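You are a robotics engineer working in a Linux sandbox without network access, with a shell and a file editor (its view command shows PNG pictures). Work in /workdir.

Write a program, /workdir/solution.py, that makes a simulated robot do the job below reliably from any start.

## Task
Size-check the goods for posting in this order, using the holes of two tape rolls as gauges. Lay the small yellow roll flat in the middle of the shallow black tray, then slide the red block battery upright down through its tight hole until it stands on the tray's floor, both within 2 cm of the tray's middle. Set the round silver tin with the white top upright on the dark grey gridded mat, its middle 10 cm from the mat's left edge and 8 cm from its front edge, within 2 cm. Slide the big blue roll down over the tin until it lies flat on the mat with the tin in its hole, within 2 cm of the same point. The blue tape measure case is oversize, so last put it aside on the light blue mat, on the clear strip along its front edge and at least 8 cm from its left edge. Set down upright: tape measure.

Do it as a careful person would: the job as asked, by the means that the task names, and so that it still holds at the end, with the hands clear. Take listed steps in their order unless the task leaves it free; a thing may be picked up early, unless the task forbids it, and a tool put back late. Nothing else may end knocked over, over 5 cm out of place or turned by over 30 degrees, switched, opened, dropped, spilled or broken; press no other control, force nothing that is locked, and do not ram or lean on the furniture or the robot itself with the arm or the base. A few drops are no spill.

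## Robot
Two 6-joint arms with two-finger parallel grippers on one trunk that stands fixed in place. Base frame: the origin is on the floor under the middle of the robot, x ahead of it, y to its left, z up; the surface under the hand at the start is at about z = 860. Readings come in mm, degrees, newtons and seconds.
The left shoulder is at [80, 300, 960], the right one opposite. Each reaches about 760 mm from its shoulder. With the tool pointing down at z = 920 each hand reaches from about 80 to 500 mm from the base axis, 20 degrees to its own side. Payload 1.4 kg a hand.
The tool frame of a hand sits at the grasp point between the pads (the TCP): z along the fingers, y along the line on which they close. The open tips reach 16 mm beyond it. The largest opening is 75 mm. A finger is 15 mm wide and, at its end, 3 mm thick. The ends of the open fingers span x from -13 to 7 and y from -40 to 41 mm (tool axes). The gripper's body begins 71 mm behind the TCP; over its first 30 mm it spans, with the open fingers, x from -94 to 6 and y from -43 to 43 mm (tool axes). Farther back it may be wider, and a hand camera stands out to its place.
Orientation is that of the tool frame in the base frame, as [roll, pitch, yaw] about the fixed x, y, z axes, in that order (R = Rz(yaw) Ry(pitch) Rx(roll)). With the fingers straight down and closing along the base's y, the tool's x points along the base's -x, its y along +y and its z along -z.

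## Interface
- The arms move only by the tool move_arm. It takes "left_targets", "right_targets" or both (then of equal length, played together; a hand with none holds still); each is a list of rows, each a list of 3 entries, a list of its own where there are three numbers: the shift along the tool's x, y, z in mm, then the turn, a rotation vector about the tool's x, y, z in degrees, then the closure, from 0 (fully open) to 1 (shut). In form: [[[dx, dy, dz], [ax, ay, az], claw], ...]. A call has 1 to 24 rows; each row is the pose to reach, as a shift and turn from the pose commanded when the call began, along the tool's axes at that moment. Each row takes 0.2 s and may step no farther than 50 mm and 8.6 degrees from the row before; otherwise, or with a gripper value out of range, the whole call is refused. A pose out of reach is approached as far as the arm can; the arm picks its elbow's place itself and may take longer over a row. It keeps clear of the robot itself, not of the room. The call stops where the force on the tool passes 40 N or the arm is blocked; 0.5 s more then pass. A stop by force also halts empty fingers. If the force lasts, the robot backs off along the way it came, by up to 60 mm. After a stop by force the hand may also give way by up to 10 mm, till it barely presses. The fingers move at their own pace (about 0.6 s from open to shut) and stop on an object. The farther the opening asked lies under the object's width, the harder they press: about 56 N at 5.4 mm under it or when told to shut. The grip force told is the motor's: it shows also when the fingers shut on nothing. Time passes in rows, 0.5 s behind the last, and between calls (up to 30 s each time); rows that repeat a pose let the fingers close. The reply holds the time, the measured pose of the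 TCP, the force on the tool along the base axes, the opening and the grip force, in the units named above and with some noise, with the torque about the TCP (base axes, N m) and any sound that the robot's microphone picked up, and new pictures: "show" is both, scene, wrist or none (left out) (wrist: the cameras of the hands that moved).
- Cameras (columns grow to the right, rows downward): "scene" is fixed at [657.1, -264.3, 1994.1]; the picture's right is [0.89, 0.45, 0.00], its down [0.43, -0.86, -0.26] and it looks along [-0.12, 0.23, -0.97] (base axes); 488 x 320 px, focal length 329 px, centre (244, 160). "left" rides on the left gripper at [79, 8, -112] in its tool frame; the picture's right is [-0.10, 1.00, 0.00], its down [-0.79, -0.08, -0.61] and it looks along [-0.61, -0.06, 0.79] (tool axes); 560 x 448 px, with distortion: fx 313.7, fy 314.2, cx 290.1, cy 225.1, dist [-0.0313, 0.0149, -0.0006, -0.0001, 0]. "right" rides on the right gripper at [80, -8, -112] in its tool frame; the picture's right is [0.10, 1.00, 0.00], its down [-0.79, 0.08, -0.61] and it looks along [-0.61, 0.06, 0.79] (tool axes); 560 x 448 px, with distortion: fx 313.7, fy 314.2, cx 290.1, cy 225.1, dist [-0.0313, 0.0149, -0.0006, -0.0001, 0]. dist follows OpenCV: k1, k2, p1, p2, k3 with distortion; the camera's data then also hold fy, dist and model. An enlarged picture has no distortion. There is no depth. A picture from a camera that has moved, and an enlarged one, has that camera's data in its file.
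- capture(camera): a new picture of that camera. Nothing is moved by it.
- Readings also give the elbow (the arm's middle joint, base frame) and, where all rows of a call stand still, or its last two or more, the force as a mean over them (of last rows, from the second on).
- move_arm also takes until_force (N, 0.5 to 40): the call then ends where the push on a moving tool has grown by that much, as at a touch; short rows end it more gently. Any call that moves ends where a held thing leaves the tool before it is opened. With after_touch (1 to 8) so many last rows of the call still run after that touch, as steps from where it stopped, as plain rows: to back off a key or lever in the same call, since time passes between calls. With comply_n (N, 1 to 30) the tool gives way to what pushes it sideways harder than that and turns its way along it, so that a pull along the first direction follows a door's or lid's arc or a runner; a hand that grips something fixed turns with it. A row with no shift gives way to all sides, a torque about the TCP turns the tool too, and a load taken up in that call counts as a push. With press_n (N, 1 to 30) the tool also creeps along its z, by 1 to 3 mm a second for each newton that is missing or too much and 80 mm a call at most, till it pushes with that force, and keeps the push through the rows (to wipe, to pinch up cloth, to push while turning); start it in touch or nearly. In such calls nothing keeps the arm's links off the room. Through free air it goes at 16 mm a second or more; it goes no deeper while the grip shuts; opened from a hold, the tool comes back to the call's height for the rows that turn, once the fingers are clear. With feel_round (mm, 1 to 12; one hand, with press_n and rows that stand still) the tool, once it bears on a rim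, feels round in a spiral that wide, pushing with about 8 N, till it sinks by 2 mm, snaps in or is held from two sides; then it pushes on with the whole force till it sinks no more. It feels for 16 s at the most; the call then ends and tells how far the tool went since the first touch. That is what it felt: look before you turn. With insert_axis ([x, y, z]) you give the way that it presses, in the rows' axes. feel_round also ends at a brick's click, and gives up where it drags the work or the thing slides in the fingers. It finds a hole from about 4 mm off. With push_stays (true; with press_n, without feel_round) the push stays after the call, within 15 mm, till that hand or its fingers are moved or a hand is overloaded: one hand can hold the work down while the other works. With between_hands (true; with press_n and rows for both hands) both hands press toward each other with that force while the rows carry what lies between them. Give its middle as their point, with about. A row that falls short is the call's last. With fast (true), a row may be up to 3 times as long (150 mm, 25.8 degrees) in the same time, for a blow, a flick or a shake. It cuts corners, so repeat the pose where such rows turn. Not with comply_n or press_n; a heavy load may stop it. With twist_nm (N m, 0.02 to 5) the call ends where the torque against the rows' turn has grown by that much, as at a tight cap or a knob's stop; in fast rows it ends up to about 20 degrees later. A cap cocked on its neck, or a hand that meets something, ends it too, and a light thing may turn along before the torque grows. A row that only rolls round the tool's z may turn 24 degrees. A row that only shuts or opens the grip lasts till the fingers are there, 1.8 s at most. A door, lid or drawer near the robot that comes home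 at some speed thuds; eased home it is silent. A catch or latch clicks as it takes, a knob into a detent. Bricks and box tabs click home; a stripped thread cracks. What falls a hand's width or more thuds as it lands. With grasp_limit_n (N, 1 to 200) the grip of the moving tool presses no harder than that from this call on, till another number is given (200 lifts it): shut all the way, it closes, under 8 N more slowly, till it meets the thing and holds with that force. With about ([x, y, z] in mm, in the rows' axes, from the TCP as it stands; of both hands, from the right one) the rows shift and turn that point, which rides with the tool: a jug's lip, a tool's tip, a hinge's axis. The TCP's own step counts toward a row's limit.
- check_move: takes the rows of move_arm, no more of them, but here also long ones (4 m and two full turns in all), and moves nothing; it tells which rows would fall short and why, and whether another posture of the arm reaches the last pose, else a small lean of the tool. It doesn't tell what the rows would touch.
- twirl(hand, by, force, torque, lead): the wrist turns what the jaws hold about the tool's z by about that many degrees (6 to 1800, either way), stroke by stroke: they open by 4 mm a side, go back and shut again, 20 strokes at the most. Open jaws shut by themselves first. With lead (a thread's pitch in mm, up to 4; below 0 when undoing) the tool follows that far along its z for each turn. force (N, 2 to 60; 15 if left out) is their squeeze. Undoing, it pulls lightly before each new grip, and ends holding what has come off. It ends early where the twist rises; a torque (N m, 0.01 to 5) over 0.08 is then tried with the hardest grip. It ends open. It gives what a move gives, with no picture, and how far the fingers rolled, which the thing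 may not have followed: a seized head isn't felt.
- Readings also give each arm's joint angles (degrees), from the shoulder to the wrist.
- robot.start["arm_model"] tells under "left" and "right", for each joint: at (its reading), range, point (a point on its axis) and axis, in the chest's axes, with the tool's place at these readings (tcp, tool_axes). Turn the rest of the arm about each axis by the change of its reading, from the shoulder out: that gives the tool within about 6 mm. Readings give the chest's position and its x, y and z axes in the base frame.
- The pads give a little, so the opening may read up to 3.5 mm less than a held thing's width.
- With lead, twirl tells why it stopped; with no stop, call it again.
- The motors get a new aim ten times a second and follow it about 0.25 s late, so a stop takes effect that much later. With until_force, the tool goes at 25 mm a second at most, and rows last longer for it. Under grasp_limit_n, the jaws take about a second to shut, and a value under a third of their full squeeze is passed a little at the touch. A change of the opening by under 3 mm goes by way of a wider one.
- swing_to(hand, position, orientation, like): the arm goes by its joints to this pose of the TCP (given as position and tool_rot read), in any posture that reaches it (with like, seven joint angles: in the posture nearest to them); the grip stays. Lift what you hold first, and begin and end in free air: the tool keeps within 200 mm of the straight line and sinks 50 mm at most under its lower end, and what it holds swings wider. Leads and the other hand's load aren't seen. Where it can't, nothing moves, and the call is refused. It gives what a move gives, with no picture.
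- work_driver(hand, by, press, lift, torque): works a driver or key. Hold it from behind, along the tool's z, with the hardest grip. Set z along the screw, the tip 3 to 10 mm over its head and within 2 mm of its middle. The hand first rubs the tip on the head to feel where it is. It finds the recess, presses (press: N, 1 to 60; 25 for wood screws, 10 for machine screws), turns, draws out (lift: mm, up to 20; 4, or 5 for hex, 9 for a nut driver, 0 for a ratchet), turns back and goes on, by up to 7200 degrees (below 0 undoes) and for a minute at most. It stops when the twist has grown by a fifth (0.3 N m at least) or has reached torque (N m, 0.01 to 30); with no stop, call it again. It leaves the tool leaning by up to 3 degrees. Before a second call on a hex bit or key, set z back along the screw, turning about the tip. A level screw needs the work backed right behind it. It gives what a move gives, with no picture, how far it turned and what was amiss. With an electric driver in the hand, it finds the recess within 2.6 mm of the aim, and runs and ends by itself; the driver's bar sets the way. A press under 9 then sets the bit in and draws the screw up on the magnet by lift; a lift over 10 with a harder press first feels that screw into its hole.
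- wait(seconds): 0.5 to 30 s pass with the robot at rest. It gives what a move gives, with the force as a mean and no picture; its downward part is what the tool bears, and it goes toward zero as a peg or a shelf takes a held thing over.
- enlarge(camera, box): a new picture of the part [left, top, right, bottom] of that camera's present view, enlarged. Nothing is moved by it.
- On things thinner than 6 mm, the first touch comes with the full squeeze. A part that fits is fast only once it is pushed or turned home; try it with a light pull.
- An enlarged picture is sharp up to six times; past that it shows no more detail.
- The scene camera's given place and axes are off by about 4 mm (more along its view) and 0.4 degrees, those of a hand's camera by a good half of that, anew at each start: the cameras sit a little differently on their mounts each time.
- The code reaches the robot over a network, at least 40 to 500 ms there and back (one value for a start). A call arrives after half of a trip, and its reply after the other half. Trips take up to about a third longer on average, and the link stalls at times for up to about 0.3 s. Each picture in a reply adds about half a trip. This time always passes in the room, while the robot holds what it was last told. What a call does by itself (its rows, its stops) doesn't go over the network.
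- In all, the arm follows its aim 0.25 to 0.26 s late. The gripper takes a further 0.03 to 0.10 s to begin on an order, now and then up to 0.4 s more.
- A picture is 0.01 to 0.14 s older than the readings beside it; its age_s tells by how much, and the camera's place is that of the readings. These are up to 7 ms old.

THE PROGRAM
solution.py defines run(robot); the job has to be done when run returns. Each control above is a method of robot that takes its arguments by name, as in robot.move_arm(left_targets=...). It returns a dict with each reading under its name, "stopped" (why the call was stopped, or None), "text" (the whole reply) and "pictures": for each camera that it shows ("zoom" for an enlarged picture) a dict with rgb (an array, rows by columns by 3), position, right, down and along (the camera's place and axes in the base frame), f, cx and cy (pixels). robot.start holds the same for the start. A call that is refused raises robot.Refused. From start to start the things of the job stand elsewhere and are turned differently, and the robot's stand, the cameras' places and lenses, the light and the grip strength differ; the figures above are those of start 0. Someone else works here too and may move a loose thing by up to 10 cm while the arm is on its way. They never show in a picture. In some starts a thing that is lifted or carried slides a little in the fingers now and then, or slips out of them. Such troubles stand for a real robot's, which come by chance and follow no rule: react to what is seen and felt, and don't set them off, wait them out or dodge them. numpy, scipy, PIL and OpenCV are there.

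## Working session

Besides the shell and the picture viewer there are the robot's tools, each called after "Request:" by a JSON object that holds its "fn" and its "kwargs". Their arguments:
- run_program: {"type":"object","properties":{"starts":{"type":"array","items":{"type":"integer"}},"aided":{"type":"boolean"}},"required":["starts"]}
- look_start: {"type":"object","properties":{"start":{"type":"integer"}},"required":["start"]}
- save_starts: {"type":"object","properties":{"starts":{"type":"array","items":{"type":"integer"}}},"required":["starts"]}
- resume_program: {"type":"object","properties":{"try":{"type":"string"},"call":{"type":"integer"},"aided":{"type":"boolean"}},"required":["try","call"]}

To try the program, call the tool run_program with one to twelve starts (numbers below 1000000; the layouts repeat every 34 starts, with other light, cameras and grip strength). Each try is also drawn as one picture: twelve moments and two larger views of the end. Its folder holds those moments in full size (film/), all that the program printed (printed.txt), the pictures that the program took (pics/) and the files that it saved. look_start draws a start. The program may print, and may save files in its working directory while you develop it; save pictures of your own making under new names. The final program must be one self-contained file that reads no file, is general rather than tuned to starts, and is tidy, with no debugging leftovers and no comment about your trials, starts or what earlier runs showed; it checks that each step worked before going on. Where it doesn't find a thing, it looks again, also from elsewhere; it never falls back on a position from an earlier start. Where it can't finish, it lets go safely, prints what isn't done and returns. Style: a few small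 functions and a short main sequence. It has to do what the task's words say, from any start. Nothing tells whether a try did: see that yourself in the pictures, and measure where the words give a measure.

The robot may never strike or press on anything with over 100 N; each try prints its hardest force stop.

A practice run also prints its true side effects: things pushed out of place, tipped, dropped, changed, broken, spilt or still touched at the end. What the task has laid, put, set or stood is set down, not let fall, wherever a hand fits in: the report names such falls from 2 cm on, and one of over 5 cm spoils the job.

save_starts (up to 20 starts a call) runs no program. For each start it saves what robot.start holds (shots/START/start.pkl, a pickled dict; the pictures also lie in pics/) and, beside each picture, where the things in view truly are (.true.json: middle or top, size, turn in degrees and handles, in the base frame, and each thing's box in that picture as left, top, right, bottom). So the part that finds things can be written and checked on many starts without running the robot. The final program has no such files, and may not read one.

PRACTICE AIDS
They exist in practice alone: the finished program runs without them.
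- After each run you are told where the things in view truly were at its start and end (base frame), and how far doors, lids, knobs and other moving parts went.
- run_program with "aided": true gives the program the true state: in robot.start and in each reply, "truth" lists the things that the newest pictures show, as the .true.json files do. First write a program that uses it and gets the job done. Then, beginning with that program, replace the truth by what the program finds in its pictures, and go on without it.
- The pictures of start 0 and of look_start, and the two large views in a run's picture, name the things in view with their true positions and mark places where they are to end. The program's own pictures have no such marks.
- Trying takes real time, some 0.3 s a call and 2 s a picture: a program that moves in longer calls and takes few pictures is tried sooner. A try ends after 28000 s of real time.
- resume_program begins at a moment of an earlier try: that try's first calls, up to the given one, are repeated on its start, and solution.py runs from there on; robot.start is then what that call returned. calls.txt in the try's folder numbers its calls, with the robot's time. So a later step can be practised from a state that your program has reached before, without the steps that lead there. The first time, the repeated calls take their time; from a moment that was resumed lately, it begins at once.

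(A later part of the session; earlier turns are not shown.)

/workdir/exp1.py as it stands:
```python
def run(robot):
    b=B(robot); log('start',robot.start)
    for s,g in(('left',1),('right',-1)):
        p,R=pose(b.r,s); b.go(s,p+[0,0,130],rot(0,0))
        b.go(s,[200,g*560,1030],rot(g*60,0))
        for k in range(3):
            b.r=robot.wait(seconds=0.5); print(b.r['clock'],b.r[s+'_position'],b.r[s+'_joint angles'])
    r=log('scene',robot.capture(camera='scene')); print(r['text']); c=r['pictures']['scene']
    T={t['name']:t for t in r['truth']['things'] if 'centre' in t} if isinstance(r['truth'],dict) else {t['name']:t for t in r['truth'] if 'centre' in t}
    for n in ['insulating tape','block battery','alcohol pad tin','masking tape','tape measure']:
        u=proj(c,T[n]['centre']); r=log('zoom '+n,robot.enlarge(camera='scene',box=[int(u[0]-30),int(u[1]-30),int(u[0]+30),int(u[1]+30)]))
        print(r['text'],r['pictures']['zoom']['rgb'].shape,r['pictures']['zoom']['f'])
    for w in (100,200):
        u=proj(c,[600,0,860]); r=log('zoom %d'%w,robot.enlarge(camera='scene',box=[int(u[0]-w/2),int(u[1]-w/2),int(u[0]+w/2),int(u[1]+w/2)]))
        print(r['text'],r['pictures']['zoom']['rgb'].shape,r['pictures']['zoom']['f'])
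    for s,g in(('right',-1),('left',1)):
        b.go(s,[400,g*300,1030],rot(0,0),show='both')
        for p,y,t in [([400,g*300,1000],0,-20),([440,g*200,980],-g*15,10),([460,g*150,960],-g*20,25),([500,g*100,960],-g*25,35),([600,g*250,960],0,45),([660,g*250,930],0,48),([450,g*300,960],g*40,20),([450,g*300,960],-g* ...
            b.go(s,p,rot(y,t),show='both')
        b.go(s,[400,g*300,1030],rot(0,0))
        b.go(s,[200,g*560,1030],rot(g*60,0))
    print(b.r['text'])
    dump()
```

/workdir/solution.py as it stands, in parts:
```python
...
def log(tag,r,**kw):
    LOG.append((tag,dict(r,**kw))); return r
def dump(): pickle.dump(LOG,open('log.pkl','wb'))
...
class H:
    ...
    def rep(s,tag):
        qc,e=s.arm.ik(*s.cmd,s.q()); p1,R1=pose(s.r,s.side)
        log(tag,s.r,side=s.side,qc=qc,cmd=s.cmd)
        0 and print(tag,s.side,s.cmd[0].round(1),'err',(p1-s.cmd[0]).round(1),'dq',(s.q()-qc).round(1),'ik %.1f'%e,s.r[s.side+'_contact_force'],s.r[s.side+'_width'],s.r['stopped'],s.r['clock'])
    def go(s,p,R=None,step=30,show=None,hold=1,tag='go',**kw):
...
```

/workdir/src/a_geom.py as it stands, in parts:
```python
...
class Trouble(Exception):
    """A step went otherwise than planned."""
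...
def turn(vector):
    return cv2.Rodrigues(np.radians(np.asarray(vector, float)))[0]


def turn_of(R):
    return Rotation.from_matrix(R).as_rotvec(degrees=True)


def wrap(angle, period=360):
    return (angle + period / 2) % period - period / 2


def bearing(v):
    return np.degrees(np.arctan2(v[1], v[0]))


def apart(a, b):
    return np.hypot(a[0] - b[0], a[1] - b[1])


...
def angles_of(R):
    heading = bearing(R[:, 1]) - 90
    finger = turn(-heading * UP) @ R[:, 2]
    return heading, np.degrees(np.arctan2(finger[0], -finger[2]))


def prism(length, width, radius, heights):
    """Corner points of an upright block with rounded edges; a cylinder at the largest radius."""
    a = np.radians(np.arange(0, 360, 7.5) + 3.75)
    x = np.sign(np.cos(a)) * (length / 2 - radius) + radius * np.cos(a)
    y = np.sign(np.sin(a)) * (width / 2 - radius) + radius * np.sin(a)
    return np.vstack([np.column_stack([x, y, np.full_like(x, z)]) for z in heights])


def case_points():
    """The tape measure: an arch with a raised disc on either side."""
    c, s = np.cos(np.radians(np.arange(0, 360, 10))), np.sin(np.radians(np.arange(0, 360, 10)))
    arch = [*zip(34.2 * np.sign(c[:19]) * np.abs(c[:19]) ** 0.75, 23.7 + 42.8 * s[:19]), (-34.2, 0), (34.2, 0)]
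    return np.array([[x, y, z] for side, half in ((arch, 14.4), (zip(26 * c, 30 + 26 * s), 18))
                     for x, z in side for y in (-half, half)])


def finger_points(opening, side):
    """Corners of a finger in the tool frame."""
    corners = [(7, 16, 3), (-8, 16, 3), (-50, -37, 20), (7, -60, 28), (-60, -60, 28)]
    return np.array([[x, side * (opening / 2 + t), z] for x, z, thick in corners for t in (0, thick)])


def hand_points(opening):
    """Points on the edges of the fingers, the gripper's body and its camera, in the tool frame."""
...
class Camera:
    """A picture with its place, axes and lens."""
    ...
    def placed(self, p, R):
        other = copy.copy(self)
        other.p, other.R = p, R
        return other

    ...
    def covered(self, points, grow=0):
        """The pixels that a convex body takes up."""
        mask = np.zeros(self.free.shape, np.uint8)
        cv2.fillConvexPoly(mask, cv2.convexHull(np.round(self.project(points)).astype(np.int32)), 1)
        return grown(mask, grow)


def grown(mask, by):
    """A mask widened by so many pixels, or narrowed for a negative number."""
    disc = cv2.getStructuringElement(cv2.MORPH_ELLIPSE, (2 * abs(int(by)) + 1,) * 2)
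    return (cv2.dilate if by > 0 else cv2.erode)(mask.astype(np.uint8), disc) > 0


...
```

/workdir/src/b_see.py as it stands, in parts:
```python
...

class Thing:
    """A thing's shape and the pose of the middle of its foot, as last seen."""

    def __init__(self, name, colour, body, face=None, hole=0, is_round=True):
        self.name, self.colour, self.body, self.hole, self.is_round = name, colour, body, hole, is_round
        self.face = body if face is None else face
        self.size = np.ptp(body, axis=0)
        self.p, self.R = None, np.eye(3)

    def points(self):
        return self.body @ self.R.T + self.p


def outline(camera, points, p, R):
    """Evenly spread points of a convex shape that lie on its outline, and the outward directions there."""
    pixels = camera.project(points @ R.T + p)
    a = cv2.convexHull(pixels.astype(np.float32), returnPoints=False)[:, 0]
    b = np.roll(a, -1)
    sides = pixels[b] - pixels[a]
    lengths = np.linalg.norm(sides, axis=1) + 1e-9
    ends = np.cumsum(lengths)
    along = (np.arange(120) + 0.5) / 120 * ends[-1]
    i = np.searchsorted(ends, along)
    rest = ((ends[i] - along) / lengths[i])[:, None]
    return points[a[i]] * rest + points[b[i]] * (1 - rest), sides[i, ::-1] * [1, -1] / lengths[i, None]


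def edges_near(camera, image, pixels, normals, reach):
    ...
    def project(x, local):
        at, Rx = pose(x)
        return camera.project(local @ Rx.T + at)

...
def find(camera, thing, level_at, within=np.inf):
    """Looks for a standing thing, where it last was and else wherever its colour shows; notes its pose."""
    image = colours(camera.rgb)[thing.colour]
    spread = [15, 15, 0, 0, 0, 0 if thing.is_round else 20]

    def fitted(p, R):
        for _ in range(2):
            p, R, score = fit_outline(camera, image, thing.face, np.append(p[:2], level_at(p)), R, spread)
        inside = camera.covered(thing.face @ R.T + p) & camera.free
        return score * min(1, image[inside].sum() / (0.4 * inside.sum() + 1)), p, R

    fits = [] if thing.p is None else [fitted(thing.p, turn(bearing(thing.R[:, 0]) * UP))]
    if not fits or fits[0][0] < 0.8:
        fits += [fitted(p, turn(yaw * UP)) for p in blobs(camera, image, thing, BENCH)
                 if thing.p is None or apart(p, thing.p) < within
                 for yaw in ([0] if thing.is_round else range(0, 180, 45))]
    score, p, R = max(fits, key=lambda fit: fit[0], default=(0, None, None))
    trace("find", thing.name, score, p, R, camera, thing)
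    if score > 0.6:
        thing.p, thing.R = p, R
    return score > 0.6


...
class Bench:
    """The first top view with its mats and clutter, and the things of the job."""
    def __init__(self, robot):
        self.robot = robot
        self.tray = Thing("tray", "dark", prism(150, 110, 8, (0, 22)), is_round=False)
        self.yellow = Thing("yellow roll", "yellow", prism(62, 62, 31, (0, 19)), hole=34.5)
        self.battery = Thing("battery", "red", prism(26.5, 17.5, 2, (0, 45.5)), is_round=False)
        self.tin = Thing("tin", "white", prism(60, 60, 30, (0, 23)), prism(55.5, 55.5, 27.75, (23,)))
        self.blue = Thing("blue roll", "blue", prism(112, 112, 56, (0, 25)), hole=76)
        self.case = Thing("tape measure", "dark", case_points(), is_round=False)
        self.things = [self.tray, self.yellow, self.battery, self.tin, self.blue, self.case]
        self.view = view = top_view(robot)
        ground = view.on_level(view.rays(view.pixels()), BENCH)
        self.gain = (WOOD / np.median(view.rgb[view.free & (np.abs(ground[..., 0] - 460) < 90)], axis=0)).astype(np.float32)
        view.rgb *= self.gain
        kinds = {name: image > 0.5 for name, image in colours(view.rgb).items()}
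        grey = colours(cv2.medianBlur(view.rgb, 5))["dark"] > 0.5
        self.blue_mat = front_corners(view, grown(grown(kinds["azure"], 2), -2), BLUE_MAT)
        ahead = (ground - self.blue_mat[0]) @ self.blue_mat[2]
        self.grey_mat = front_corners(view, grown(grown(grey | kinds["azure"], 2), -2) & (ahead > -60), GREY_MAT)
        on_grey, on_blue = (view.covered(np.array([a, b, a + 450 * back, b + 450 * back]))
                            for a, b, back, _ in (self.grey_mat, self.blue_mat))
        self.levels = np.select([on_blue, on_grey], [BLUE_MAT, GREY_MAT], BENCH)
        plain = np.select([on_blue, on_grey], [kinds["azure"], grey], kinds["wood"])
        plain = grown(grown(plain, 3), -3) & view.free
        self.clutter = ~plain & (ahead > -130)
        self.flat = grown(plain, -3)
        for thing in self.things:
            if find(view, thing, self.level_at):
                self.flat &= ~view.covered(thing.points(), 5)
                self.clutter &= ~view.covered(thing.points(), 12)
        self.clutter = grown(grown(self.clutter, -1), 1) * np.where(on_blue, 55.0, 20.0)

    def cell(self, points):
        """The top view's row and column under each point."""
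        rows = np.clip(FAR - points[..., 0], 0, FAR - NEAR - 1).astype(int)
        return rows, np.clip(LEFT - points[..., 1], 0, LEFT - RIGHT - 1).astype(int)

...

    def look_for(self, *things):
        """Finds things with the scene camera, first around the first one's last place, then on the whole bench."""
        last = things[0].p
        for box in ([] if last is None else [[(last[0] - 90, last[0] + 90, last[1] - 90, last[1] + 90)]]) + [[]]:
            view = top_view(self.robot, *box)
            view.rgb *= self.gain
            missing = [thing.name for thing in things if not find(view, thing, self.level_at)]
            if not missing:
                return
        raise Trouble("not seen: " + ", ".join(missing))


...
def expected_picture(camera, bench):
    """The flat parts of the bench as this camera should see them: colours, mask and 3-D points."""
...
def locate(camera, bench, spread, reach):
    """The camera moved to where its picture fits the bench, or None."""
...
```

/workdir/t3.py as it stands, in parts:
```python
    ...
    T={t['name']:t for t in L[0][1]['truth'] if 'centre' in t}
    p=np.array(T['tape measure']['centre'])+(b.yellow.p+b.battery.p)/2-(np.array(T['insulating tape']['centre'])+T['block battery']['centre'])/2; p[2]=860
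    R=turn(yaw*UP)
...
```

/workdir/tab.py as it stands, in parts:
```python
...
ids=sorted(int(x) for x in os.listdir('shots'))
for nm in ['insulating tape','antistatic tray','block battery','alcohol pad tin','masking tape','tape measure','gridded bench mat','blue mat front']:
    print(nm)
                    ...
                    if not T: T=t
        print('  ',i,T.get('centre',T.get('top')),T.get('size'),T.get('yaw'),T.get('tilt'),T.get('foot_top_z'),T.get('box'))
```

```bash
cd /workdir; cat > src/c_hand.py <<'E'
# ---------------------------------------------------------------- the arms

class Arm:
    """An arm's joints. Its tool's true pose lies off the read one by a shift and a twist."""

    JOINTS = [0, 1, 3, 4, 5, 6]
    PLAY = np.array([0.22, 0.65, 0.42, 0.35, 0.25, 0.25])

    def __init__(self, robot, side):
        model, chest = robot.start["arm_model"][side], np.array(robot.start["chest position"])
        self.robot, self.side = robot, side
        self.zero, limits, self.axes, pivots = (np.array(model[key])[self.JOINTS] for key in ("at", "range", "axis", "point"))
        self.low, self.high = limits[:, 0] + [3, 3, 12, 3, 10, 3], limits[:, 1] - [3, 3, 3, 2, 10, 3]
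        self.pivots, self.tcp = chest + pivots, chest + model["tcp"]
        self.tool = Rotation.from_matrix(np.transpose(model["tool_axes"])).as_matrix()
        self.shift, self.twist = np.zeros(3), np.eye(3)
        self.note(robot.start)
        self.sent, self.slack, self.claw = self.q, np.zeros(6), 0.0

    def note(self, reply):
        self.width = reply[f"{self.side}_width"]
        self.read = (np.array(reply[f"{self.side}_position"]),
                     Rotation.from_euler("xyz", reply[f"{self.side}_tool_rot"], degrees=True).as_matrix())
        self.q = self.solve(*self.read, np.array(reply[f"{self.side}_joint angles"])[self.JOINTS], leeway=12)[0]

    def pose(self):
        return self.read[0] + self.shift, self.read[1] @ self.twist

    def forward(self, q):
        """The tool's read pose at these joint angles, and its Jacobian."""
        R, t, pivots, axes = np.eye(3), np.zeros(3), [], []
        for pivot, axis, angle in zip(self.pivots, self.axes, q - self.zero):
            pivots.append(R @ pivot + t)
            axes.append(R @ axis)
            R = R @ turn(axis * angle)
            t = pivots[-1] - R @ pivot
        p = R @ self.tcp + t
        return p, R @ self.tool, np.hstack([np.cross(axes, p - pivots), 200 * np.array(axes)]).T

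    def solve(self, p, R, q, leeway=0):
        """The joint angles nearest to a read pose, and by how much they miss it."""
        for _ in range(20):
            at, axes, J = self.forward(q)
            miss = np.append(p - at, 200 * np.radians(turn_of(R @ axes.T)))
            step = np.degrees(np.linalg.solve(J.T @ J + 25 * np.eye(6), J.T @ miss))
            last, q = q, np.clip(q + step / max(1, np.abs(step).max() / 25), self.low - leeway, self.high + leeway)
            if np.abs(q - last).max() < 0.01:
                break
        return q, np.linalg.norm(miss)

    def joints_for(self, p, R, q):
        return self.solve(p - self.shift, R @ self.twist.T, q)

    def send(self, commands, **options):
        """Plays commanded joint angles as rows."""
        p0, R0, _ = self.forward(self.sent)
        rows = [[((p - p0) @ R0).tolist(), turn_of(R0.T @ R).tolist(), self.claw] for p, R, _ in map(self.forward, commands)]
        reply = self.robot.move_arm(**{f"{self.side}_targets": rows}, **options)
        self.note(reply)
        self.sent = commands[-1]
        if reply["stopped"]:
            self.sent, self.slack = self.q, np.zeros(6)
            raise Trouble(f"the {self.side} arm was stopped: {reply['stopped']}")
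        return reply

    def follow(self, poses):
        """Moves through true poses, leading each joint by its sag and by its play in the way that it turns."""
        q, sag, commands = self.q, self.sent - self.q - self.slack, [self.sent]
        for pose in poses:
            last, q = q, self.joints_for(*pose, q)[0]
            self.slack = np.clip(self.slack + 6 * (q - last), -self.PLAY, self.PLAY)
            (p0, R0, _), (p1, R1, _) = self.forward(commands[-1]), self.forward(q + sag + self.slack)
            rows = max(np.linalg.norm(p1 - p0) / 40, np.linalg.norm(turn_of(R0.T @ R1)) / 7)
            commands += list(np.linspace(commands[-1], q + sag + self.slack, int(rows) + 2)[1:])
        for i in range(1, len(commands), 24):
            self.send(commands[i:i + 24])
        self.slack = np.clip(self.slack + q - self.q, -self.PLAY, self.PLAY)
        trace("follow", self, poses[-1])

    def arc(self, start, end, step=24):
        """Poses between two poses, swinging round the shoulder."""
        def polar(p, R):
            way = bearing(p - self.pivots[0])
            heading, tilt = angles_of(R)
            lean = turn_of(aim(heading, tilt).T @ R)
            return np.array([apart(p, self.pivots[0]), way, p[2], wrap(heading - way), tilt, *lean])

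        a, b = polar(*start), polar(*end)
        length = max(np.linalg.norm(end[0] - start[0]) / step, np.abs(b - a)[[1, 3, 4]].max() / 4.5)
        return [(turn(way * UP)[:, 0] * radius + [*self.pivots[0][:2], z], aim(way + heading, tilt) @ turn(lean))
                for radius, way, z, heading, tilt, *lean in np.linspace(a, b, int(length) + 2)[1:]]

    def move(self, p, R, step=24):
        self.follow(self.arc(self.pose(), (p, R), step))

    def settle(self, p, R, within=1.5):
        for _ in range(6):
            at, axes = self.pose()
            if np.linalg.norm(at - p) < within and np.linalg.norm(turn_of(axes.T @ R)) < within / 2 + 0.3:
                return
            self.move(p, R, 12)

    def rise(self, by):
        p, R = self.pose()
        self.move(p + by * UP, R, 10)

    def jaws(self, opening):
        self.claw = float(np.clip(1 - opening / 75, 0, 1))
        self.send([self.sent] * 4)


class Hand(Arm):
    """An arm with its camera and its load. A hold is the pose of a thing in the tool frame."""

    def __init__(self, robot, side):
        super().__init__(robot, side)
        self.bench = self.load = self.hold = None
        self.fixed = False

    def look(self):
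        """A picture from the hand. Matching it to the bench tells the tool's true pose."""
        camera = Camera(self.send([self.sent] * 2, show="wrist")["pictures"][self.side])
        offset, mount = (camera.p - self.read[0]) @ self.read[1], self.read[1].T @ camera.R
        p, R = self.pose()
        camera = camera.placed(p + R @ offset, R @ mount)
        for side in (1, -1):
            camera.free &= ~camera.covered(finger_points(self.width, side) @ R.T + p, 9)
        camera.free[330:] = False
        ground = copy.copy(camera)
        if self.load:
            ground.free = camera.free & ~camera.covered(self.load_points(p, R), 12)
        fix = self.fixed and locate(ground, self.bench, (4, 1.5), 26) or locate(ground, self.bench, (10, 3), 48)
        if fix:
            camera, self.fixed = camera.placed(fix.p, fix.R), True
            R = fix.R @ mount.T
            self.shift, self.twist = fix.p - R @ offset - self.read[0], self.read[1].T @ R
        expected, flat, _ = expected_picture(camera, self.bench)
        flat &= ground.free
        if flat.sum() > 500:
            camera.rgb = camera.rgb * np.median(expected[flat] / (camera.rgb[flat] + 1), axis=0)
        trace("look", self, camera, fix)
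        return camera

    def load_points(self, p, R):
        return (self.load.body @ self.hold[1].T + self.hold[0]) @ R.T + p

    def room(self, p, R):
        """The least distance between the hand or its load and anything on the bench."""
        points = hand_points(self.width) @ R.T + p
        return self.bench.room(np.vstack([points, self.load_points(p, R)]) if self.load else points, self.load)

    def travel(self, p, R):
        """Goes to a pose, rising on the way as far as is needed to clear everything."""
        start = self.pose()
        for z in np.arange(min(start[0][2], p[2]), 1060, 8):
            a, b = (np.append(at[:2], max(z, at[2])) for at in (start[0], p))
            across = self.arc((a, start[1]), (b, R))
            if not self.bench or all(self.room(*pose) > 12 for pose in across):
                break
        up = self.arc(start, (a, start[1]), 16) if a[2] > start[0][2] else []
        down = self.arc((b, R), (p, R), 16) if b[2] > p[2] else []
        self.follow(up + across + down)

    def park(self):
        """Swings the arm out to its side, clear of the scene camera's view."""
        sign = 1 if self.side == "left" else -1
        if self.pose()[0][0] > 250:
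            self.travel(np.array([400, sign * 300, 1000]), aim(0, 10))
            self.move(np.array([150, sign * 600, 1000]), aim(sign * 72, 10), 32)

    def strain(self, p, R):
        """How awkward a pose is for the arm; infinite out of reach."""
        straight = np.array([bearing(p - self.pivots[0]), 50, 70, 30, 90, 0])
        q, miss = self.joints_for(p, R, straight)
        tight = np.maximum(np.maximum(self.low + [10, 10, 22, 10, 25, 10] - q, q - self.high + [10, 10, 10, 6, 25, 10]), 0)
        return np.inf if miss > 1 else 0.2 * (tight ** 2).sum() + 0.05 * abs(q[5])
E
cat > src/d_job.py <<'E'
# ---------------------------------------------------------------- picking up and setting down

def tool_pose(hold, foot, heading):
    """The tool's pose that has a held thing standing upright at a place."""
    level = hold[1].T
    R = turn((heading - angles_of(level)[0]) * UP) @ level
    return foot - R @ hold[0], R


def planned_holds(thing):
    """Holds with level jaws: across the thing, or on either wall of a roll that is too wide for them."""
    sides = [0] if thing.size[1] < 70 else np.array([1, -1]) * (thing.size[1] / 2 - thing.wall / 2)
    return [(8 * UP - np.array([0, side, thing.grip]) @ aim(0, tilt), aim(0, tilt).T)
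            for tilt in range(10, 61 if thing.grip > 30 else 56, 5) for side in sides]


def best_spot(hand, thing, hold, spots, opening):
    """Of several (cost, foot, heading), the one that is easiest to reach with room to spare: cost and tool pose."""
    best = (np.inf, None, None)
    for cost, foot, heading in sorted(spots, key=lambda spot: spot[0]):
        p, R = tool_pose(hold, foot, heading)
        room = hand.bench.room(hand_points(opening) @ R.T + p, thing)
        cost += max(15 - room, 0) ** 2
        if room > 2 and cost < best[0]:
            cost += max(hand.strain(p, R), hand.strain(p + 35 * UP, R))
            best = min(best, (cost, p, R), key=lambda choice: choice[0])
    return best


def any_heading(hand, foot):
    way = bearing(foot - hand.pivots[0])
    return [(abs(off) / 10, foot, way + off) for off in range(-105, 106, 15)]


def plan_grip(hand, thing, spots):
    """The hold and heading that suit both the thing's place and one of the spots, or None."""
    starts = any_heading(hand, thing.p)
    if not thing.is_round:
        starts = [(off % 180 / 9, thing.p, bearing(thing.R[:, 0]) + off) for off in range(0, 360, thing.symmetry)]
    plans = []
    for hold in planned_holds(thing):
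        (first, _, R), (second, _, _) = (best_spot(hand, thing, hold, places, thing.opening) for places in (starts, spots))
        if first + second < np.inf:
            heading, tilt = angles_of(R)
            plans.append((first + second + 0.02 * (tilt - 20) ** 2, hold, heading))
    trace("plan", thing.name, [(round(c), round(angles_of(h[1].T)[1]), round(a)) for c, h, a in plans])
    return min(plans, key=lambda plan: plan[0])[1:] if plans else None


def sight(hand, thing):
    """Finds a standing thing anew with the hand's camera; it has to be about where it was."""
    p, yaw = thing.p, bearing(thing.R[:, 0])
    if not find(hand.look(), thing, hand.bench.level_at, within=130):
        raise Trouble(f"the {thing.name} is not where it was")
    turned = wrap(bearing(thing.R[:, 0]) - yaw, 180)
    if apart(p, thing.p) > 12 or abs(turned) > 15:
        raise Trouble(f"the {thing.name} has moved")
    return turned


def pick_up(hand, thing, hold, heading):
    hand.jaws(thing.opening)
    above = (thing.size[2] - thing.grip + 28) * UP
    p, R = tool_pose(hold, thing.p, heading)
    hand.travel(p + above + 15 * UP - 20 * turn(heading * UP)[:, 0], aim(heading, min(angles_of(R)[1], 35)))
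    for height in (above, 0 * UP):
        heading += sight(hand, thing)
        p, R = tool_pose(hold, thing.p, heading)
        hand.settle(p + above, R, 2.5)
        hand.settle(p + height, R, 2)
    hand.jaws(0)
    if not thing.held_width(hand.width):
        raise Trouble(f"the {thing.name} was missed")
    hand.load, hand.hold = thing, hold
    find(hand.look(), thing, hand.bench.level_at, within=15)
    p, R = hand.pose()
    hand.hold = (thing.p - p) @ R, R.T @ thing.R
    trace("hold", hand)
    hand.rise(25)


def lower(hand, foot, heading):
    """Lets the load down in short steps, true over its place, till it bears; returns its height over that place."""
    p, R = tool_pose(hand.hold, foot, heading)
    stalls = 0
    while stalls < 2 and hand.pose()[0][2] > p[2] - 15:
        z = hand.pose()[0][2]
        hand.follow([(np.append(p[:2], z - 3), R)])
        stalls = stalls + 1 if z - hand.pose()[0][2] < 1.2 else 0
    return hand.pose()[0][2] - p[2]


def let_go(hand):
    thing = hand.load
    p, R = hand.pose()
    thing.p, thing.R = p + R @ hand.hold[0], turn(bearing((R @ hand.hold[1])[:, 0]) * UP)
    hand.follow([(p + 3 * UP, R)])
    hand.load = None
    hand.jaws(min(hand.width + thing.release, 75))
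    hand.move(p + (thing.size[2] - thing.grip + 30) * UP, R, 8)


def set_down(hand, spots, over):
    thing = hand.load
    _, p, R = best_spot(hand, thing, hand.hold, spots, thing.opening)
    if p is None:
        raise Trouble(f"the place of the {thing.name} is out of reach")
    foot, heading = p + R @ hand.hold[0], angles_of(R)[0]
    hand.travel(p + (over + 18) * UP, R)
    hand.look()
    hand.settle(p + (over + 8) * UP, R, 1.5)
    hand.look()
    hand.settle(p + (over + 5) * UP, R, 0.8)
    height = lower(hand, foot, heading)
    trace("down", hand, height)
    hand.look()
    if height > 7:
        hand.rise(10)
        raise Trouble(f"the {thing.name} does not go down")
    let_go(hand)


def strip_spots(bench):
    left, right, back, across = bench.blue_mat
    along = bearing(-across)
    return [(off * 1.5, right - 55 * across + (28 + off / 6) * back, along - off) for off in range(0, 41, 5)]


def run(robot):
    left, right = Hand(robot, "left"), Hand(robot, "right")
    for hand in (left, right):
        hand.park()
    bench = left.bench = right.bench = Bench(robot)
    corner, _, back, across = bench.grey_mat
    steps = [(right, bench.yellow, lambda: any_heading(right, np.append(bench.tray.p[:2], TRAY_FLOOR)), 0),
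             (right, bench.battery, lambda: any_heading(right, bench.yellow.p), 19),
             (left, bench.tin, lambda: any_heading(left, corner + 100 * across + 80 * back), 0),
             (left, bench.blue, lambda: any_heading(left, bench.tin.p), 23),
             (right, bench.case, lambda: strip_spots(bench), 0)]
    for hand, thing, spots, over in steps:
        for _ in range(3):
            try:
                if not hand.load:
                    plan = plan_grip(hand, thing, spots())
                    if not plan:
                        break
                    pick_up(hand, thing, *plan)
                set_down(hand, spots(), over)
                hand.park()
                bench.look_for(thing)
                break
            except Trouble as trouble:
                print(trouble)
E
python3 - <<'E'
import re
s=open('/workdir/src/b_see.py').read()
a=s.index('class Thing:'); b=s.index('def outline(')
s=s[:a]+'''class Thing:
    """A thing's shape, the height at which it is gripped, and the pose of the middle of its foot as last seen."""

    def __init__(self, name, colour, body, radius, grip=0, wall=np.inf, face=None):
        self.name, self.colour, self.body, self.radius, self.grip, self.wall = name, colour, body, radius, grip, wall
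        self.face = body if face is None else face
        self.size = np.ptp(body, axis=0)
        self.is_round = self.size[0] < 2 * radius + 1
        self.symmetry = 90 if self.size[0] < 50 else 180
        self.opening = 75 if self.size[1] < 70 else 46
        self.release = 20 if self.size[1] < 70 else 8
        self.p, self.R = None, np.eye(3)

    def held_width(self, width):
        return width > 8

    def points(self):
        return self.body @ self.R.T + self.p

    def distance(self, points):
        local = (points - self.p) @ self.R
        corner = np.abs(local[:, :2]) - self.size[:2] / 2 + self.radius
        outside = np.hypot(*np.maximum(corner, 0).T) + np.minimum(corner.max(1), 0) - self.radius
        return np.max([outside, -outside - self.wall, local[:, 2] - self.size[2]], axis=0)


'''+s[b:]
a=s.index('        self.tray = Thing('); b=s.index('        self.things = [')
s=s[:a]+'''        self.tray = Thing("tray", "dark", prism(150, 110, 8, (0, 22)), 8, wall=4)
        self.yellow = Thing("yellow roll", "yellow", prism(62, 62, 31, (0, 19)), 31, grip=15, wall=14)
        self.battery = Thing("battery", "red", prism(26.5, 17.5, 2, (0, 45.5)), 2, grip=36)
        self.tin = Thing("tin", "white", prism(60, 60, 30, (0, 23)), 30, grip=15.5, face=prism(55.5, 55.5, 27.75, (23,)))
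        self.blue = Thing("blue roll", "blue", prism(112, 112, 56, (0, 25)), 56, grip=22, wall=18)
        self.case = Thing("tape measure", "dark", case_points(), 8, grip=42)
'''+s[b:]
s=s.replace('''        self.clutter = ~plain & (ahead > -130)
''','''        clutter = ~plain & view.free & (ahead > -130)
''').replace('''                self.clutter &= ~view.covered(thing.points(), 12)
        self.clutter = grown(grown(self.clutter, -1), 1) * np.where(on_blue, 55.0, 20.0)
''','''                clutter &= ~view.covered(thing.points(), 12)
        clutter = grown(grown(clutter, -1), 1)
        self.clutter = [(ndimage.distance_transform_edt(~(clutter & part)), top)
                        for part, top in ((on_blue, BLUE_MAT + 55), (~on_blue, BENCH + 20))]
''').replace('''    def look_for(''','''    def room(self, points, ignored):
        """The least distance from some points to the clutter and to all things but one."""
        cells = self.cell(points)
        return min([np.maximum(distance[cells], points[:, 2] - top).min() for distance, top in self.clutter]
                   + [thing.distance(points).min() for thing in self.things if thing is not ignored and thing.p is not None])

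    def look_for(''').replace('score > 0.6','score > 0.5')
open('/workdir/src/b_see.py','w').write(s)
E
cat > dev.py <<'E'


# ================================================================ development recorder
import pickle, time, traceback
np.set_printoptions(suppress=True, precision=1, linewidth=170)
LOG, TXT, STATE = [], [], {"n": 0, "truth": {}, "k": 0}
NAMES = {"yellow roll": "insulating tape", "battery": "block battery", "tin": "alcohol pad tin", "blue roll": "masking tape",
         "tape measure": "tape measure", "tray": "antistatic tray"}


def say(*a):
    TXT.append("%4d " % STATE["n"] + " ".join(str(x) for x in a))


def true_foot(name):
    t = STATE["truth"].get(NAMES[name])
    return None if t is None else (np.array([*t["centre"][:2], t["foot_top_z"][0]]), t["yaw"], t["tilt"])


def draw(camera, shapes, tag):
    im = np.clip(camera.rgb, 0, 255).astype(np.uint8)[:, :, ::-1].copy()
    im[~camera.free] = im[~camera.free] // 2 + np.uint8([60, 0, 60])
    U = None
    for pts, p, R in shapes:
        U = camera.project(outline(camera, pts, p, R)[0] @ R.T + p)
        for u in U[::2]:
            cv2.circle(im, tuple(np.round(np.clip(u, -999, 9999) * 16).astype(int).tolist()), 12, (0, 255, 0), -1, cv2.LINE_AA, 4)
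    if im.shape[1] > 1000 and U is not None:
        c = np.clip(U.mean(0), [140, 112], [im.shape[1] - 140, im.shape[0] - 112]).astype(int)
        im = cv2.resize(im[c[1] - 112:c[1] + 112, c[0] - 140:c[0] + 140], None, fx=2, fy=2)
    cv2.putText(im, "%d %s" % (STATE["n"], tag), (5, im.shape[0] - 10), 0, 0.7, (255, 255, 255), 2)
    STATE["k"] += 1
    cv2.imwrite("d%03d_%03d.jpg" % (STATE["n"], STATE["k"]), im)


def trace(kind, *a):
    if kind == "find":
        name, score, p, R, camera, thing = a
        t = true_foot(name)
        say("find", name, "%.2f" % score, p, None if R is None else round(bearing(R[:, 0])),
            *(() if t is None or p is None else ("map-true", p - t[0], "yaw", t[1], "tilt", t[2])))
        draw(camera, [] if p is None else [(thing.face, p, R)], "%s %.2f" % (name, score))
    elif kind == "locate":
        say("  locate", a[0], "/", a[1], a[2])
    elif kind == "follow":
        h, (p, R) = a
        P, Q = h.pose()
        say("    at", P, np.array(angles_of(Q)), "err", P - p, turn_of(Q @ R.T), "lag", h.sent - h.q, "F", STATE["reply"][h.side + "_contact_force"], "w", h.width, "J3 %.0f" % h.q[2])
    elif kind == "look":
        h, camera, fix = a
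        say("look", h.side, "fix" if fix else "NOFIX", "shift", h.shift, "twist", turn_of(h.twist))
        LOG.append(("look", STATE["n"], dict(side=h.side, pose=h.pose(), cam=(camera.p, camera.R), hold=h.hold, load=h.load and h.load.name, width=h.width, fix=bool(fix), truth=dict(STATE["truth"]))))
        if h.load:
            p, R = h.pose()
            t = true_foot(h.load.name)
            foot = p + R @ h.hold[0]
            say("  load foot", foot, *(() if t is None else ("map-true", foot - t[0], "tilt", t[2])))
            draw(camera, [(h.load.face, foot, R @ h.hold[1])], "held")
    elif kind == "hold":
        say("hold", a[0].hold[0], "up", a[0].hold[1][:, 2] * 57.3, "width", a[0].width)
    elif kind == "down":
        say("down", *["%.1f" % x for x in a[1:]])
    elif kind == "fit":
        name, camera, pts, p, R, score = a
        t = true_foot(name)
        say("fit", name, "%.2f" % score, p, "lean", R[:2, 2] * 57.3, *(() if t is None else ("map-true", p - t[0], "tilt", t[2])))
        draw(camera, [(pts, p, R)], "fit %s %.2f" % (name, score))
    else:
        say(kind, *a)


class Recorder:
    def __init__(self, robot):
        self.robot, self.start, self.Refused = robot, robot.start, robot.Refused
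        self.keep("start", {}, robot.start)

    def keep(self, name, kw, r):
        for t in r.get("truth") or []:
            if "centre" in t:
                STATE["truth"][t["name"]] = t
        if "clock" in r:
            STATE["reply"] = r
        if r.get("stopped") or "sound" in r["text"] or "hear" in r["text"]:
            say("STOP", r.get("stopped"), "|", [l for l in r["text"].split("\n") if not l.startswith(("left", "right", "chest"))])
        LOG.append((name, STATE["n"], kw, r))

    def __getattr__(self, name):
        def call(**kw):
            STATE["n"] += 1
            r = getattr(self.robot, name)(**kw)
            self.keep(name, kw, r)
            return r
        return call


_run, _print = run, print


def print(*a):
    say("PRINT", *a)
    _print(STATE["n"], *a)


def run(robot):
    t0 = time.process_time()
    try:
        _run(Recorder(robot))
    except Exception:
        print(traceback.format_exc()[-900:])
    _print("calls", STATE["n"], "clock", STATE["reply"]["clock"], "cpu %.0f" % (time.process_time() - t0))
    open("trace.txt", "w").write("\n".join(TXT) + "\n")
    pickle.dump(LOG, open("log.pkl", "wb"))
E
cat > mk.sh <<'E'
#!/bin/bash
cd /workdir
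python3 - "$1" <<'P'
import sys,re
s="\n\n".join(open(f"src/{n}.py").read().strip("\n")+"\n" for n in("a_geom","b_see","c_hand","d_job"))
if sys.argv[1]=="dev": s+=open("dev.py").read()
else: s=re.sub(r"(?m)^ *trace\(.*\n","",s)
open("solution.py","w").write(s)
P
python3 -m py_compile solution.py && wc -l solution.py
E
chmod +x mk.sh; ./mk.sh dev
cat > sim0.py <<'E'
# offline kinematic dry run of the planner on saved scene tiles
import pickle,time,sys
exec(open('solution.py').read().split('# ================')[0])
np.set_printoptions(suppress=True,precision=1,linewidth=170)
def trace(k,*a):
    if k=='plan': print(*a)
class Fake:
    def __init__(s,L): s.start=L[0][1]; s.sc=[r for t,r in L if t=='scene'][0]; s.tiles=[r for t,r in L if t=='tile']; s.i=0
    def capture(s,**k): return s.sc
    def enlarge(s,**k): s.i+=1; return s.tiles[s.i%len(s.tiles)]
for st in (0,5,6):
    F=Fake(pickle.load(open(f'runs/005_start{st}/log.pkl','rb')))
    left,right=Hand(F,'left'),Hand(F,'right'); bench=left.bench=right.bench=Bench(F)
    corner, _, back, across = bench.grey_mat
    steps = [(right, bench.yellow, lambda: any_heading(right, np.append(bench.tray.p[:2], TRAY_FLOOR)), 0),
             (right, bench.battery, lambda: any_heading(right, bench.yellow.p), 19),
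             (left, bench.tin, lambda: any_heading(left, corner + 100 * across + 80 * back), 0),
             (left, bench.blue, lambda: any_heading(left, bench.tin.p), 23),
             (right, bench.case, lambda: strip_spots(bench), 0)]
    for h,t,sp,o in steps:
        t0=time.time(); pl=plan_grip(h,t,sp())
        if pl:
            c,p,R=best_spot(h,t,pl[0],sp(),t.opening); print('   ->',round(c),p,np.array(angles_of(R)),'%.1fs'%(time.time()-t0)); t.p=p+R@pl[0][0]
E
python3 sim0.py
```

```text
910 solution.py
yellow roll [(10, 25, 17), (4, 30, 17), (7, 35, 17), (12, 40, 17), (17, 45, 17), (22, 50, 17), (33, 55, 17)]
   -> 2 [524.5  -3.6 884.9] [17.4 30. ] 0.4s
battery [(78, 30, -90), (80, 35, -90), (84, 40, -90), (88, 45, -90), (94, 50, -90), (104, 55, 0), (107, 60, 0)]
   -> 70 [525.   -4.5 905.9] [32.4 30. ] 0.4s
tin [(13, 45, 7), (18, 50, 7), (25, 55, 7)]
   -> 0 [692.4 272.1 883.2] [-2.5 45. ] 0.7s
blue roll []
tape measure [(116, 55, -68), (90, 60, -68)]
   -> 54 [ 680.7 -110.5  910. ] [55.7 60. ] 0.5s
yellow roll [(8, 15, 17), (2, 20, 17), (3, 25, 17), (4, 30, 17), (7, 35, 17), (12, 40, 17), (17, 45, 17), (23, 50, 17), (37, 55, 2)]
   -> 2 [473.4  -7.4 885.5] [20.2 20. ] 0.3s
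battery [(67, 20, -247), (73, 25, -247), (77, 30, -247), (80, 35, -247), (86, 40, -247), (93, 45, 23), (98, 50, 23), (104, 55, 23), (107, 60, 23)]
   -> 63 [473.7  -8.  906.5] [35.2 20. ] 0.3s
tin [(5, 35, 7), (8, 40, 7), (15, 45, 7), (20, 50, 7), (27, 55, 7)]
   -> 0 [641.7 268.  884.1] [-3.2 35. ] 0.4s
blue roll []
tape measure [(70, 45, -66), (65, 50, -66), (67, 55, -66), (76, 60, -66)]
   -> 43 [ 628.  -115.9  911.1] [65.7 50. ] 0.4s
yellow roll [(33, 15, 19), (2, 20, 19), (3, 25, 19), (4, 30, 19), (7, 35, 19), (12, 40, 19), (17, 45, 19), (24, 50, 34), (37, 55, 34)]
   -> 2 [481.3 -12.3 885.5] [19.3 20. ] 0.3s
battery [(63, 20, -6), (69, 25, -6), (72, 30, -6), (76, 35, -6), (79, 40, -6), (84, 45, -6), (89, 50, -6), (94, 55, -6), (98, 60, -6)]
   -> 63 [481.7 -12.9 906.5] [34.3 20. ] 0.3s
tin [(5, 35, 6), (8, 40, 6), (13, 45, 6), (18, 50, 6), (25, 55, 6)]
   -> 0 [650.4 262.8 884.1] [-3.6 35. ] 0.4s
blue roll []
tape measure [(78, 45, -57), (75, 50, -57), (81, 55, -57), (88, 60, -57)]
   -> 54 [ 637.1 -118.6  911.1] [56. 50.] 0.3s
```

```bash
cd /workdir; cat > sim1.py <<'E'
exec(open('sim0.py').read().split('for st in')[0])
for st in (0,5):
    F=Fake(pickle.load(open(f'runs/005_start{st}/log.pkl','rb')))
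    left,right=Hand(F,'left'),Hand(F,'right'); bench=left.bench=right.bench=Bench(F)
    bench.yellow.p=bench.battery.p=bench.tray.p+3*UP
    t=bench.case
    for hold in planned_holds(t)[-4:]:
        print('tilt',round(angles_of(hold[1].T)[1]))
        for c,foot,hd in strip_spots(bench):
            p,R=tool_pose(hold,foot,hd); q,m=right.joints_for(p,R,np.array([20, 50, 70, 30, 90, 0.]))
            print('   ',round(hd),foot,'room %.0f'%bench.room(hand_points(55)@R.T+p,t),'strain %.0f %.0f'%(right.strain(p,R),right.strain(p+35*UP,R)),q,'%.0f'%m)
E
python3 sim1.py
```

```text
tilt 45
    91 [ 678.7 -104.9  864. ] room 0 strain inf inf [  9.9  86.2  14.   86.   46.9 -67.3] 218
    86 [ 679.6 -104.9  864. ] room 0 strain inf inf [ 10.   85.1  14.   86.   48.  -61.8] 216
    81 [ 680.4 -104.9  864. ] room 3 strain inf inf [ 10.1  83.9  14.   80.5  49.4 -56.7] 193
    76 [ 681.2 -104.9  864. ] room 5 strain inf inf [ 10.3  82.7  14.   75.2  51.1 -51.7] 169
    71 [ 682.1 -104.8  864. ] room 8 strain inf inf [ 10.6  81.6  14.   70.5  53.2 -46.8] 147
    66 [ 682.9 -104.8  864. ] room 10 strain inf inf [ 11.   80.4  14.   66.4  55.5 -41.9] 126
    61 [ 683.7 -104.8  864. ] room 13 strain inf inf [ 11.4  79.3  14.   62.7  58.2 -37.2] 106
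    56 [ 684.6 -104.8  864. ] room 15 strain inf inf [ 11.8  78.2  14.   59.5  61.2 -32.6] 87
    51 [ 685.4 -104.8  864. ] room 18 strain inf inf [ 12.4  77.2  14.   56.8  64.4 -28.1] 70
tilt 50
    91 [ 678.7 -104.9  864. ] room 0 strain inf inf [  8.8  86.3  14.   86.   42.  -66. ] 216
    86 [ 679.6 -104.9  864. ] room 0 strain inf inf [  8.9  85.   14.   80.9  43.1 -60.7] 194
    81 [ 680.4 -104.9  864. ] room 3 strain inf inf [  9.   83.6  14.   74.7  44.6 -55.6] 167
    76 [ 681.2 -104.9  864. ] room 5 strain inf inf [  9.2  82.2  14.   69.2  46.5 -50.5] 141
    71 [ 682.1 -104.8  864. ] room 8 strain inf inf [  9.5  80.8  14.   64.4  48.7 -45.6] 115
    66 [ 682.9 -104.8  864. ] room 10 strain inf inf [  9.9  79.4  14.   60.1  51.4 -40.8] 91
    61 [ 683.7 -104.8  864. ] room 13 strain inf inf [ 10.3  77.9  14.   56.2  54.3 -36.2] 66
    56 [ 684.6 -104.8  864. ] room 16 strain inf inf [ 10.9  76.3  14.   52.9  57.6 -31.7] 41
    51 [ 685.4 -104.8  864. ] room 18 strain inf inf [ 11.5  74.7  14.   49.9  61.2 -27.4] 17
tilt 55
    91 [ 678.7 -104.9  864. ] room 0 strain inf inf [  7.7  86.5  14.   82.5  37.  -64.5] 202
    86 [ 679.6 -104.9  864. ] room 1 strain inf inf [  7.7  85.   14.   75.3  38.2 -59.3] 171
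    81 [ 680.4 -104.9  864. ] room 3 strain inf inf [  7.9  83.5  14.   69.   39.8 -54.1] 142
    76 [ 681.2 -104.9  864. ] room 5 strain inf inf [  8.1  81.9  14.   63.4  41.8 -49.1] 113
    71 [ 682.1 -104.8  864. ] room 8 strain inf inf [  8.4  80.1  14.   58.3  44.3 -44.2] 84
    66 [ 682.9 -104.8  864. ] room 11 strain inf inf [  8.8  78.2  14.   53.8  47.2 -39.5] 54
    61 [ 683.7 -104.8  864. ] room 13 strain inf inf [  9.3  76.2  14.   49.8  50.4 -35.1] 22
    56 [ 684.6 -104.8  864. ] room 16 strain 17 inf [ 10.   68.2  27.3  39.6  54.1 -30.5] 0
    51 [ 685.4 -104.8  864. ] room 18 strain 1 28 [ 10.7  62.5  39.   30.9  58.2 -25.7] 0
tilt 60
    91 [ 678.7 -104.9  864. ] room 0 strain inf inf [  6.7  86.8  14.   76.7  32.  -62.6] 181
    86 [ 679.6 -104.9  864. ] room 1 strain inf inf [  6.7  85.1  14.   69.5  33.2 -57.3] 149
    81 [ 680.4 -104.9  864. ] room 3 strain inf inf [  6.8  83.4  14.   63.1  34.9 -52.2] 118
    76 [ 681.2 -104.9  864. ] room 6 strain inf inf [  7.   81.5  14.   57.3  37.2 -47.2] 86
    71 [ 682.1 -104.8  864. ] room 8 strain inf inf [  7.3  79.4  14.   52.1  39.8 -42.5] 51
    66 [ 682.9 -104.8  864. ] room 11 strain inf inf [  7.8  76.9  14.   47.5  42.9 -38. ] 14
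    61 [ 683.7 -104.8  864. ] room 13 strain 2 inf [  8.4  66.   34.4  32.9  46.8 -32.9] 0
    56 [ 684.6 -104.8  864. ] room 16 strain 1 1 [  9.1  60.8  45.3  23.9  51.  -27.8] 0
    51 [ 685.4 -104.8  864. ] room 18 strain 1 1 [  9.9  57.4  52.3  17.6  55.6 -23.3] 0
tilt 45
    91 [ 626.3 -110.4  864. ] room 0 strain inf inf [ 10.   80.5  14.   86.   46.2 -71.6] 127
    86 [ 627.2 -110.4  864. ] room 2 strain inf inf [ 10.1  78.8  14.   83.5  47.2 -66. ] 112
    81 [ 628.  -110.4  864. ] room 4 strain inf inf [ 10.2  76.9  14.   77.9  48.6 -60.6] 82
    76 [ 628.8 -110.4  864. ] room 7 strain inf inf [ 10.5  74.9  14.   73.   50.3 -55.3] 52
    71 [ 629.7 -110.4  864. ] room 9 strain inf inf [ 10.8  72.7  14.   68.5  52.4 -50.1] 21
    66 [ 630.5 -110.4  864. ] room 12 strain 18 inf [ 11.2  64.8  27.1  57.9  54.9 -44.7] 0
    61 [ 631.3 -110.4  864. ] room 14 strain 2 68 [ 11.7  58.8  39.2  48.7  57.8 -39.1] 0
    56 [ 632.2 -110.3  864. ] room 16 strain 2 2 [ 12.3  55.2  46.4  42.4  61.  -33.7] 0
    51 [ 633.  -110.3  864. ] room 19 strain 1 1 [ 12.9  52.7  51.5  37.5  64.4 -28.7] 0
tilt 50
    91 [ 626.3 -110.4  864. ] room 0 strain inf inf [  8.7  80.6  14.   86.   41.1 -71.5] 123
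    86 [ 627.2 -110.4  864. ] room 2 strain inf inf [  8.8  78.4  14.   79.8  42.2 -66. ] 90
    81 [ 628.  -110.4  864. ] room 4 strain inf inf [  8.9  76.1  14.   73.9  43.6 -60.5] 56
    76 [ 628.8 -110.4  864. ] room 7 strain inf inf [  9.2  73.6  14.   68.6  45.5 -55.2] 19
    71 [ 629.7 -110.4  864. ] room 9 strain 6 inf [  9.6  63.4  31.8  54.8  47.9 -49.3] 0
    66 [ 630.5 -110.4  864. ] room 12 strain 2 6 [ 10.1  57.3  44.2  44.6  50.8 -43.2] 0
    61 [ 631.3 -110.4  864. ] room 14 strain 2 2 [ 10.7  53.3  52.1  37.2  54.1 -37.5] 0
    56 [ 632.2 -110.3  864. ] room 16 strain 2 2 [ 11.3  50.5  57.9  31.2  57.6 -32.1] 0
    51 [ 633.  -110.3  864. ] room 19 strain 1 1 [ 12.1  48.2  62.4  26.4  61.4 -27.2] 0
tilt 55
    91 [ 626.3 -110.4  864. ] room 0 strain inf inf [  7.5  80.7  14.   83.2  36.1 -71.4] 107
    86 [ 627.2 -110.4  864. ] room 2 strain inf inf [  7.5  78.2  14.   76.3  37.1 -65.8] 69
    81 [ 628.  -110.4  864. ] room 4 strain inf inf [  7.7  75.4  14.   70.   38.6 -60.4] 29
    76 [ 628.8 -110.4  864. ] room 7 strain 11 inf [  8.   65.6  29.6  56.4  40.7 -54.4] 0
    71 [ 629.7 -110.4  864. ] room 9 strain 2 3 [  8.4  57.8  45.3  43.2  43.5 -47.5] 0
    66 [ 630.5 -110.4  864. ] room 12 strain 2 2 [  9.   53.2  54.7  34.   46.8 -41.1] 0
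    61 [ 631.3 -110.4  864. ] room 15 strain 2 2 [  9.6  49.8  61.6  26.7  50.4 -35.4] 0
    56 [ 632.2 -110.3  864. ] room 16 strain 2 2 [ 10.4  47.2  66.9  20.8  54.4 -30.1] 0
    51 [ 633.  -110.3  864. ] room 19 strain 1 1 [ 11.2  45.1  71.1  16.   58.6 -25.3] 0
tilt 60
    91 [ 626.3 -110.4  864. ] room 0 strain inf inf [  6.4  80.8  14.   79.9  31.  -71.2] 91
    86 [ 627.2 -110.4  864. ] room 2 strain inf inf [  6.4  78.   14.   72.7  32.  -65.6] 49
    81 [ 628.  -110.4  864. ] room 5 strain inf inf [  6.5  74.7  14.   66.2  33.6 -60.2] 4
    76 [ 628.8 -110.4  864. ] room 7 strain 3 7 [  6.9  60.3  42.8  44.9  36.1 -52.2] 0
    71 [ 629.7 -110.4  864. ] room 10 strain 2 2 [  7.3  54.5  54.7  33.   39.3 -44.9] 0
    66 [ 630.5 -110.4  864. ] room 12 strain 2 2 [  7.9  50.4  63.1  23.8  42.9 -38.4] 0
    61 [ 631.3 -110.4  864. ] room 15 strain 2 2 [  8.6  47.4  69.4  16.4  46.9 -32.7] 0
    56 [ 632.2 -110.3  864. ] room 16 strain 1 1 [  9.4  45.   74.5  10.4  51.3 -27.6] 0
    51 [ 633.  -110.3  864. ] room 19 strain 1 1 [ 10.4  43.1  78.5   5.6  55.9 -23. ] 0
```

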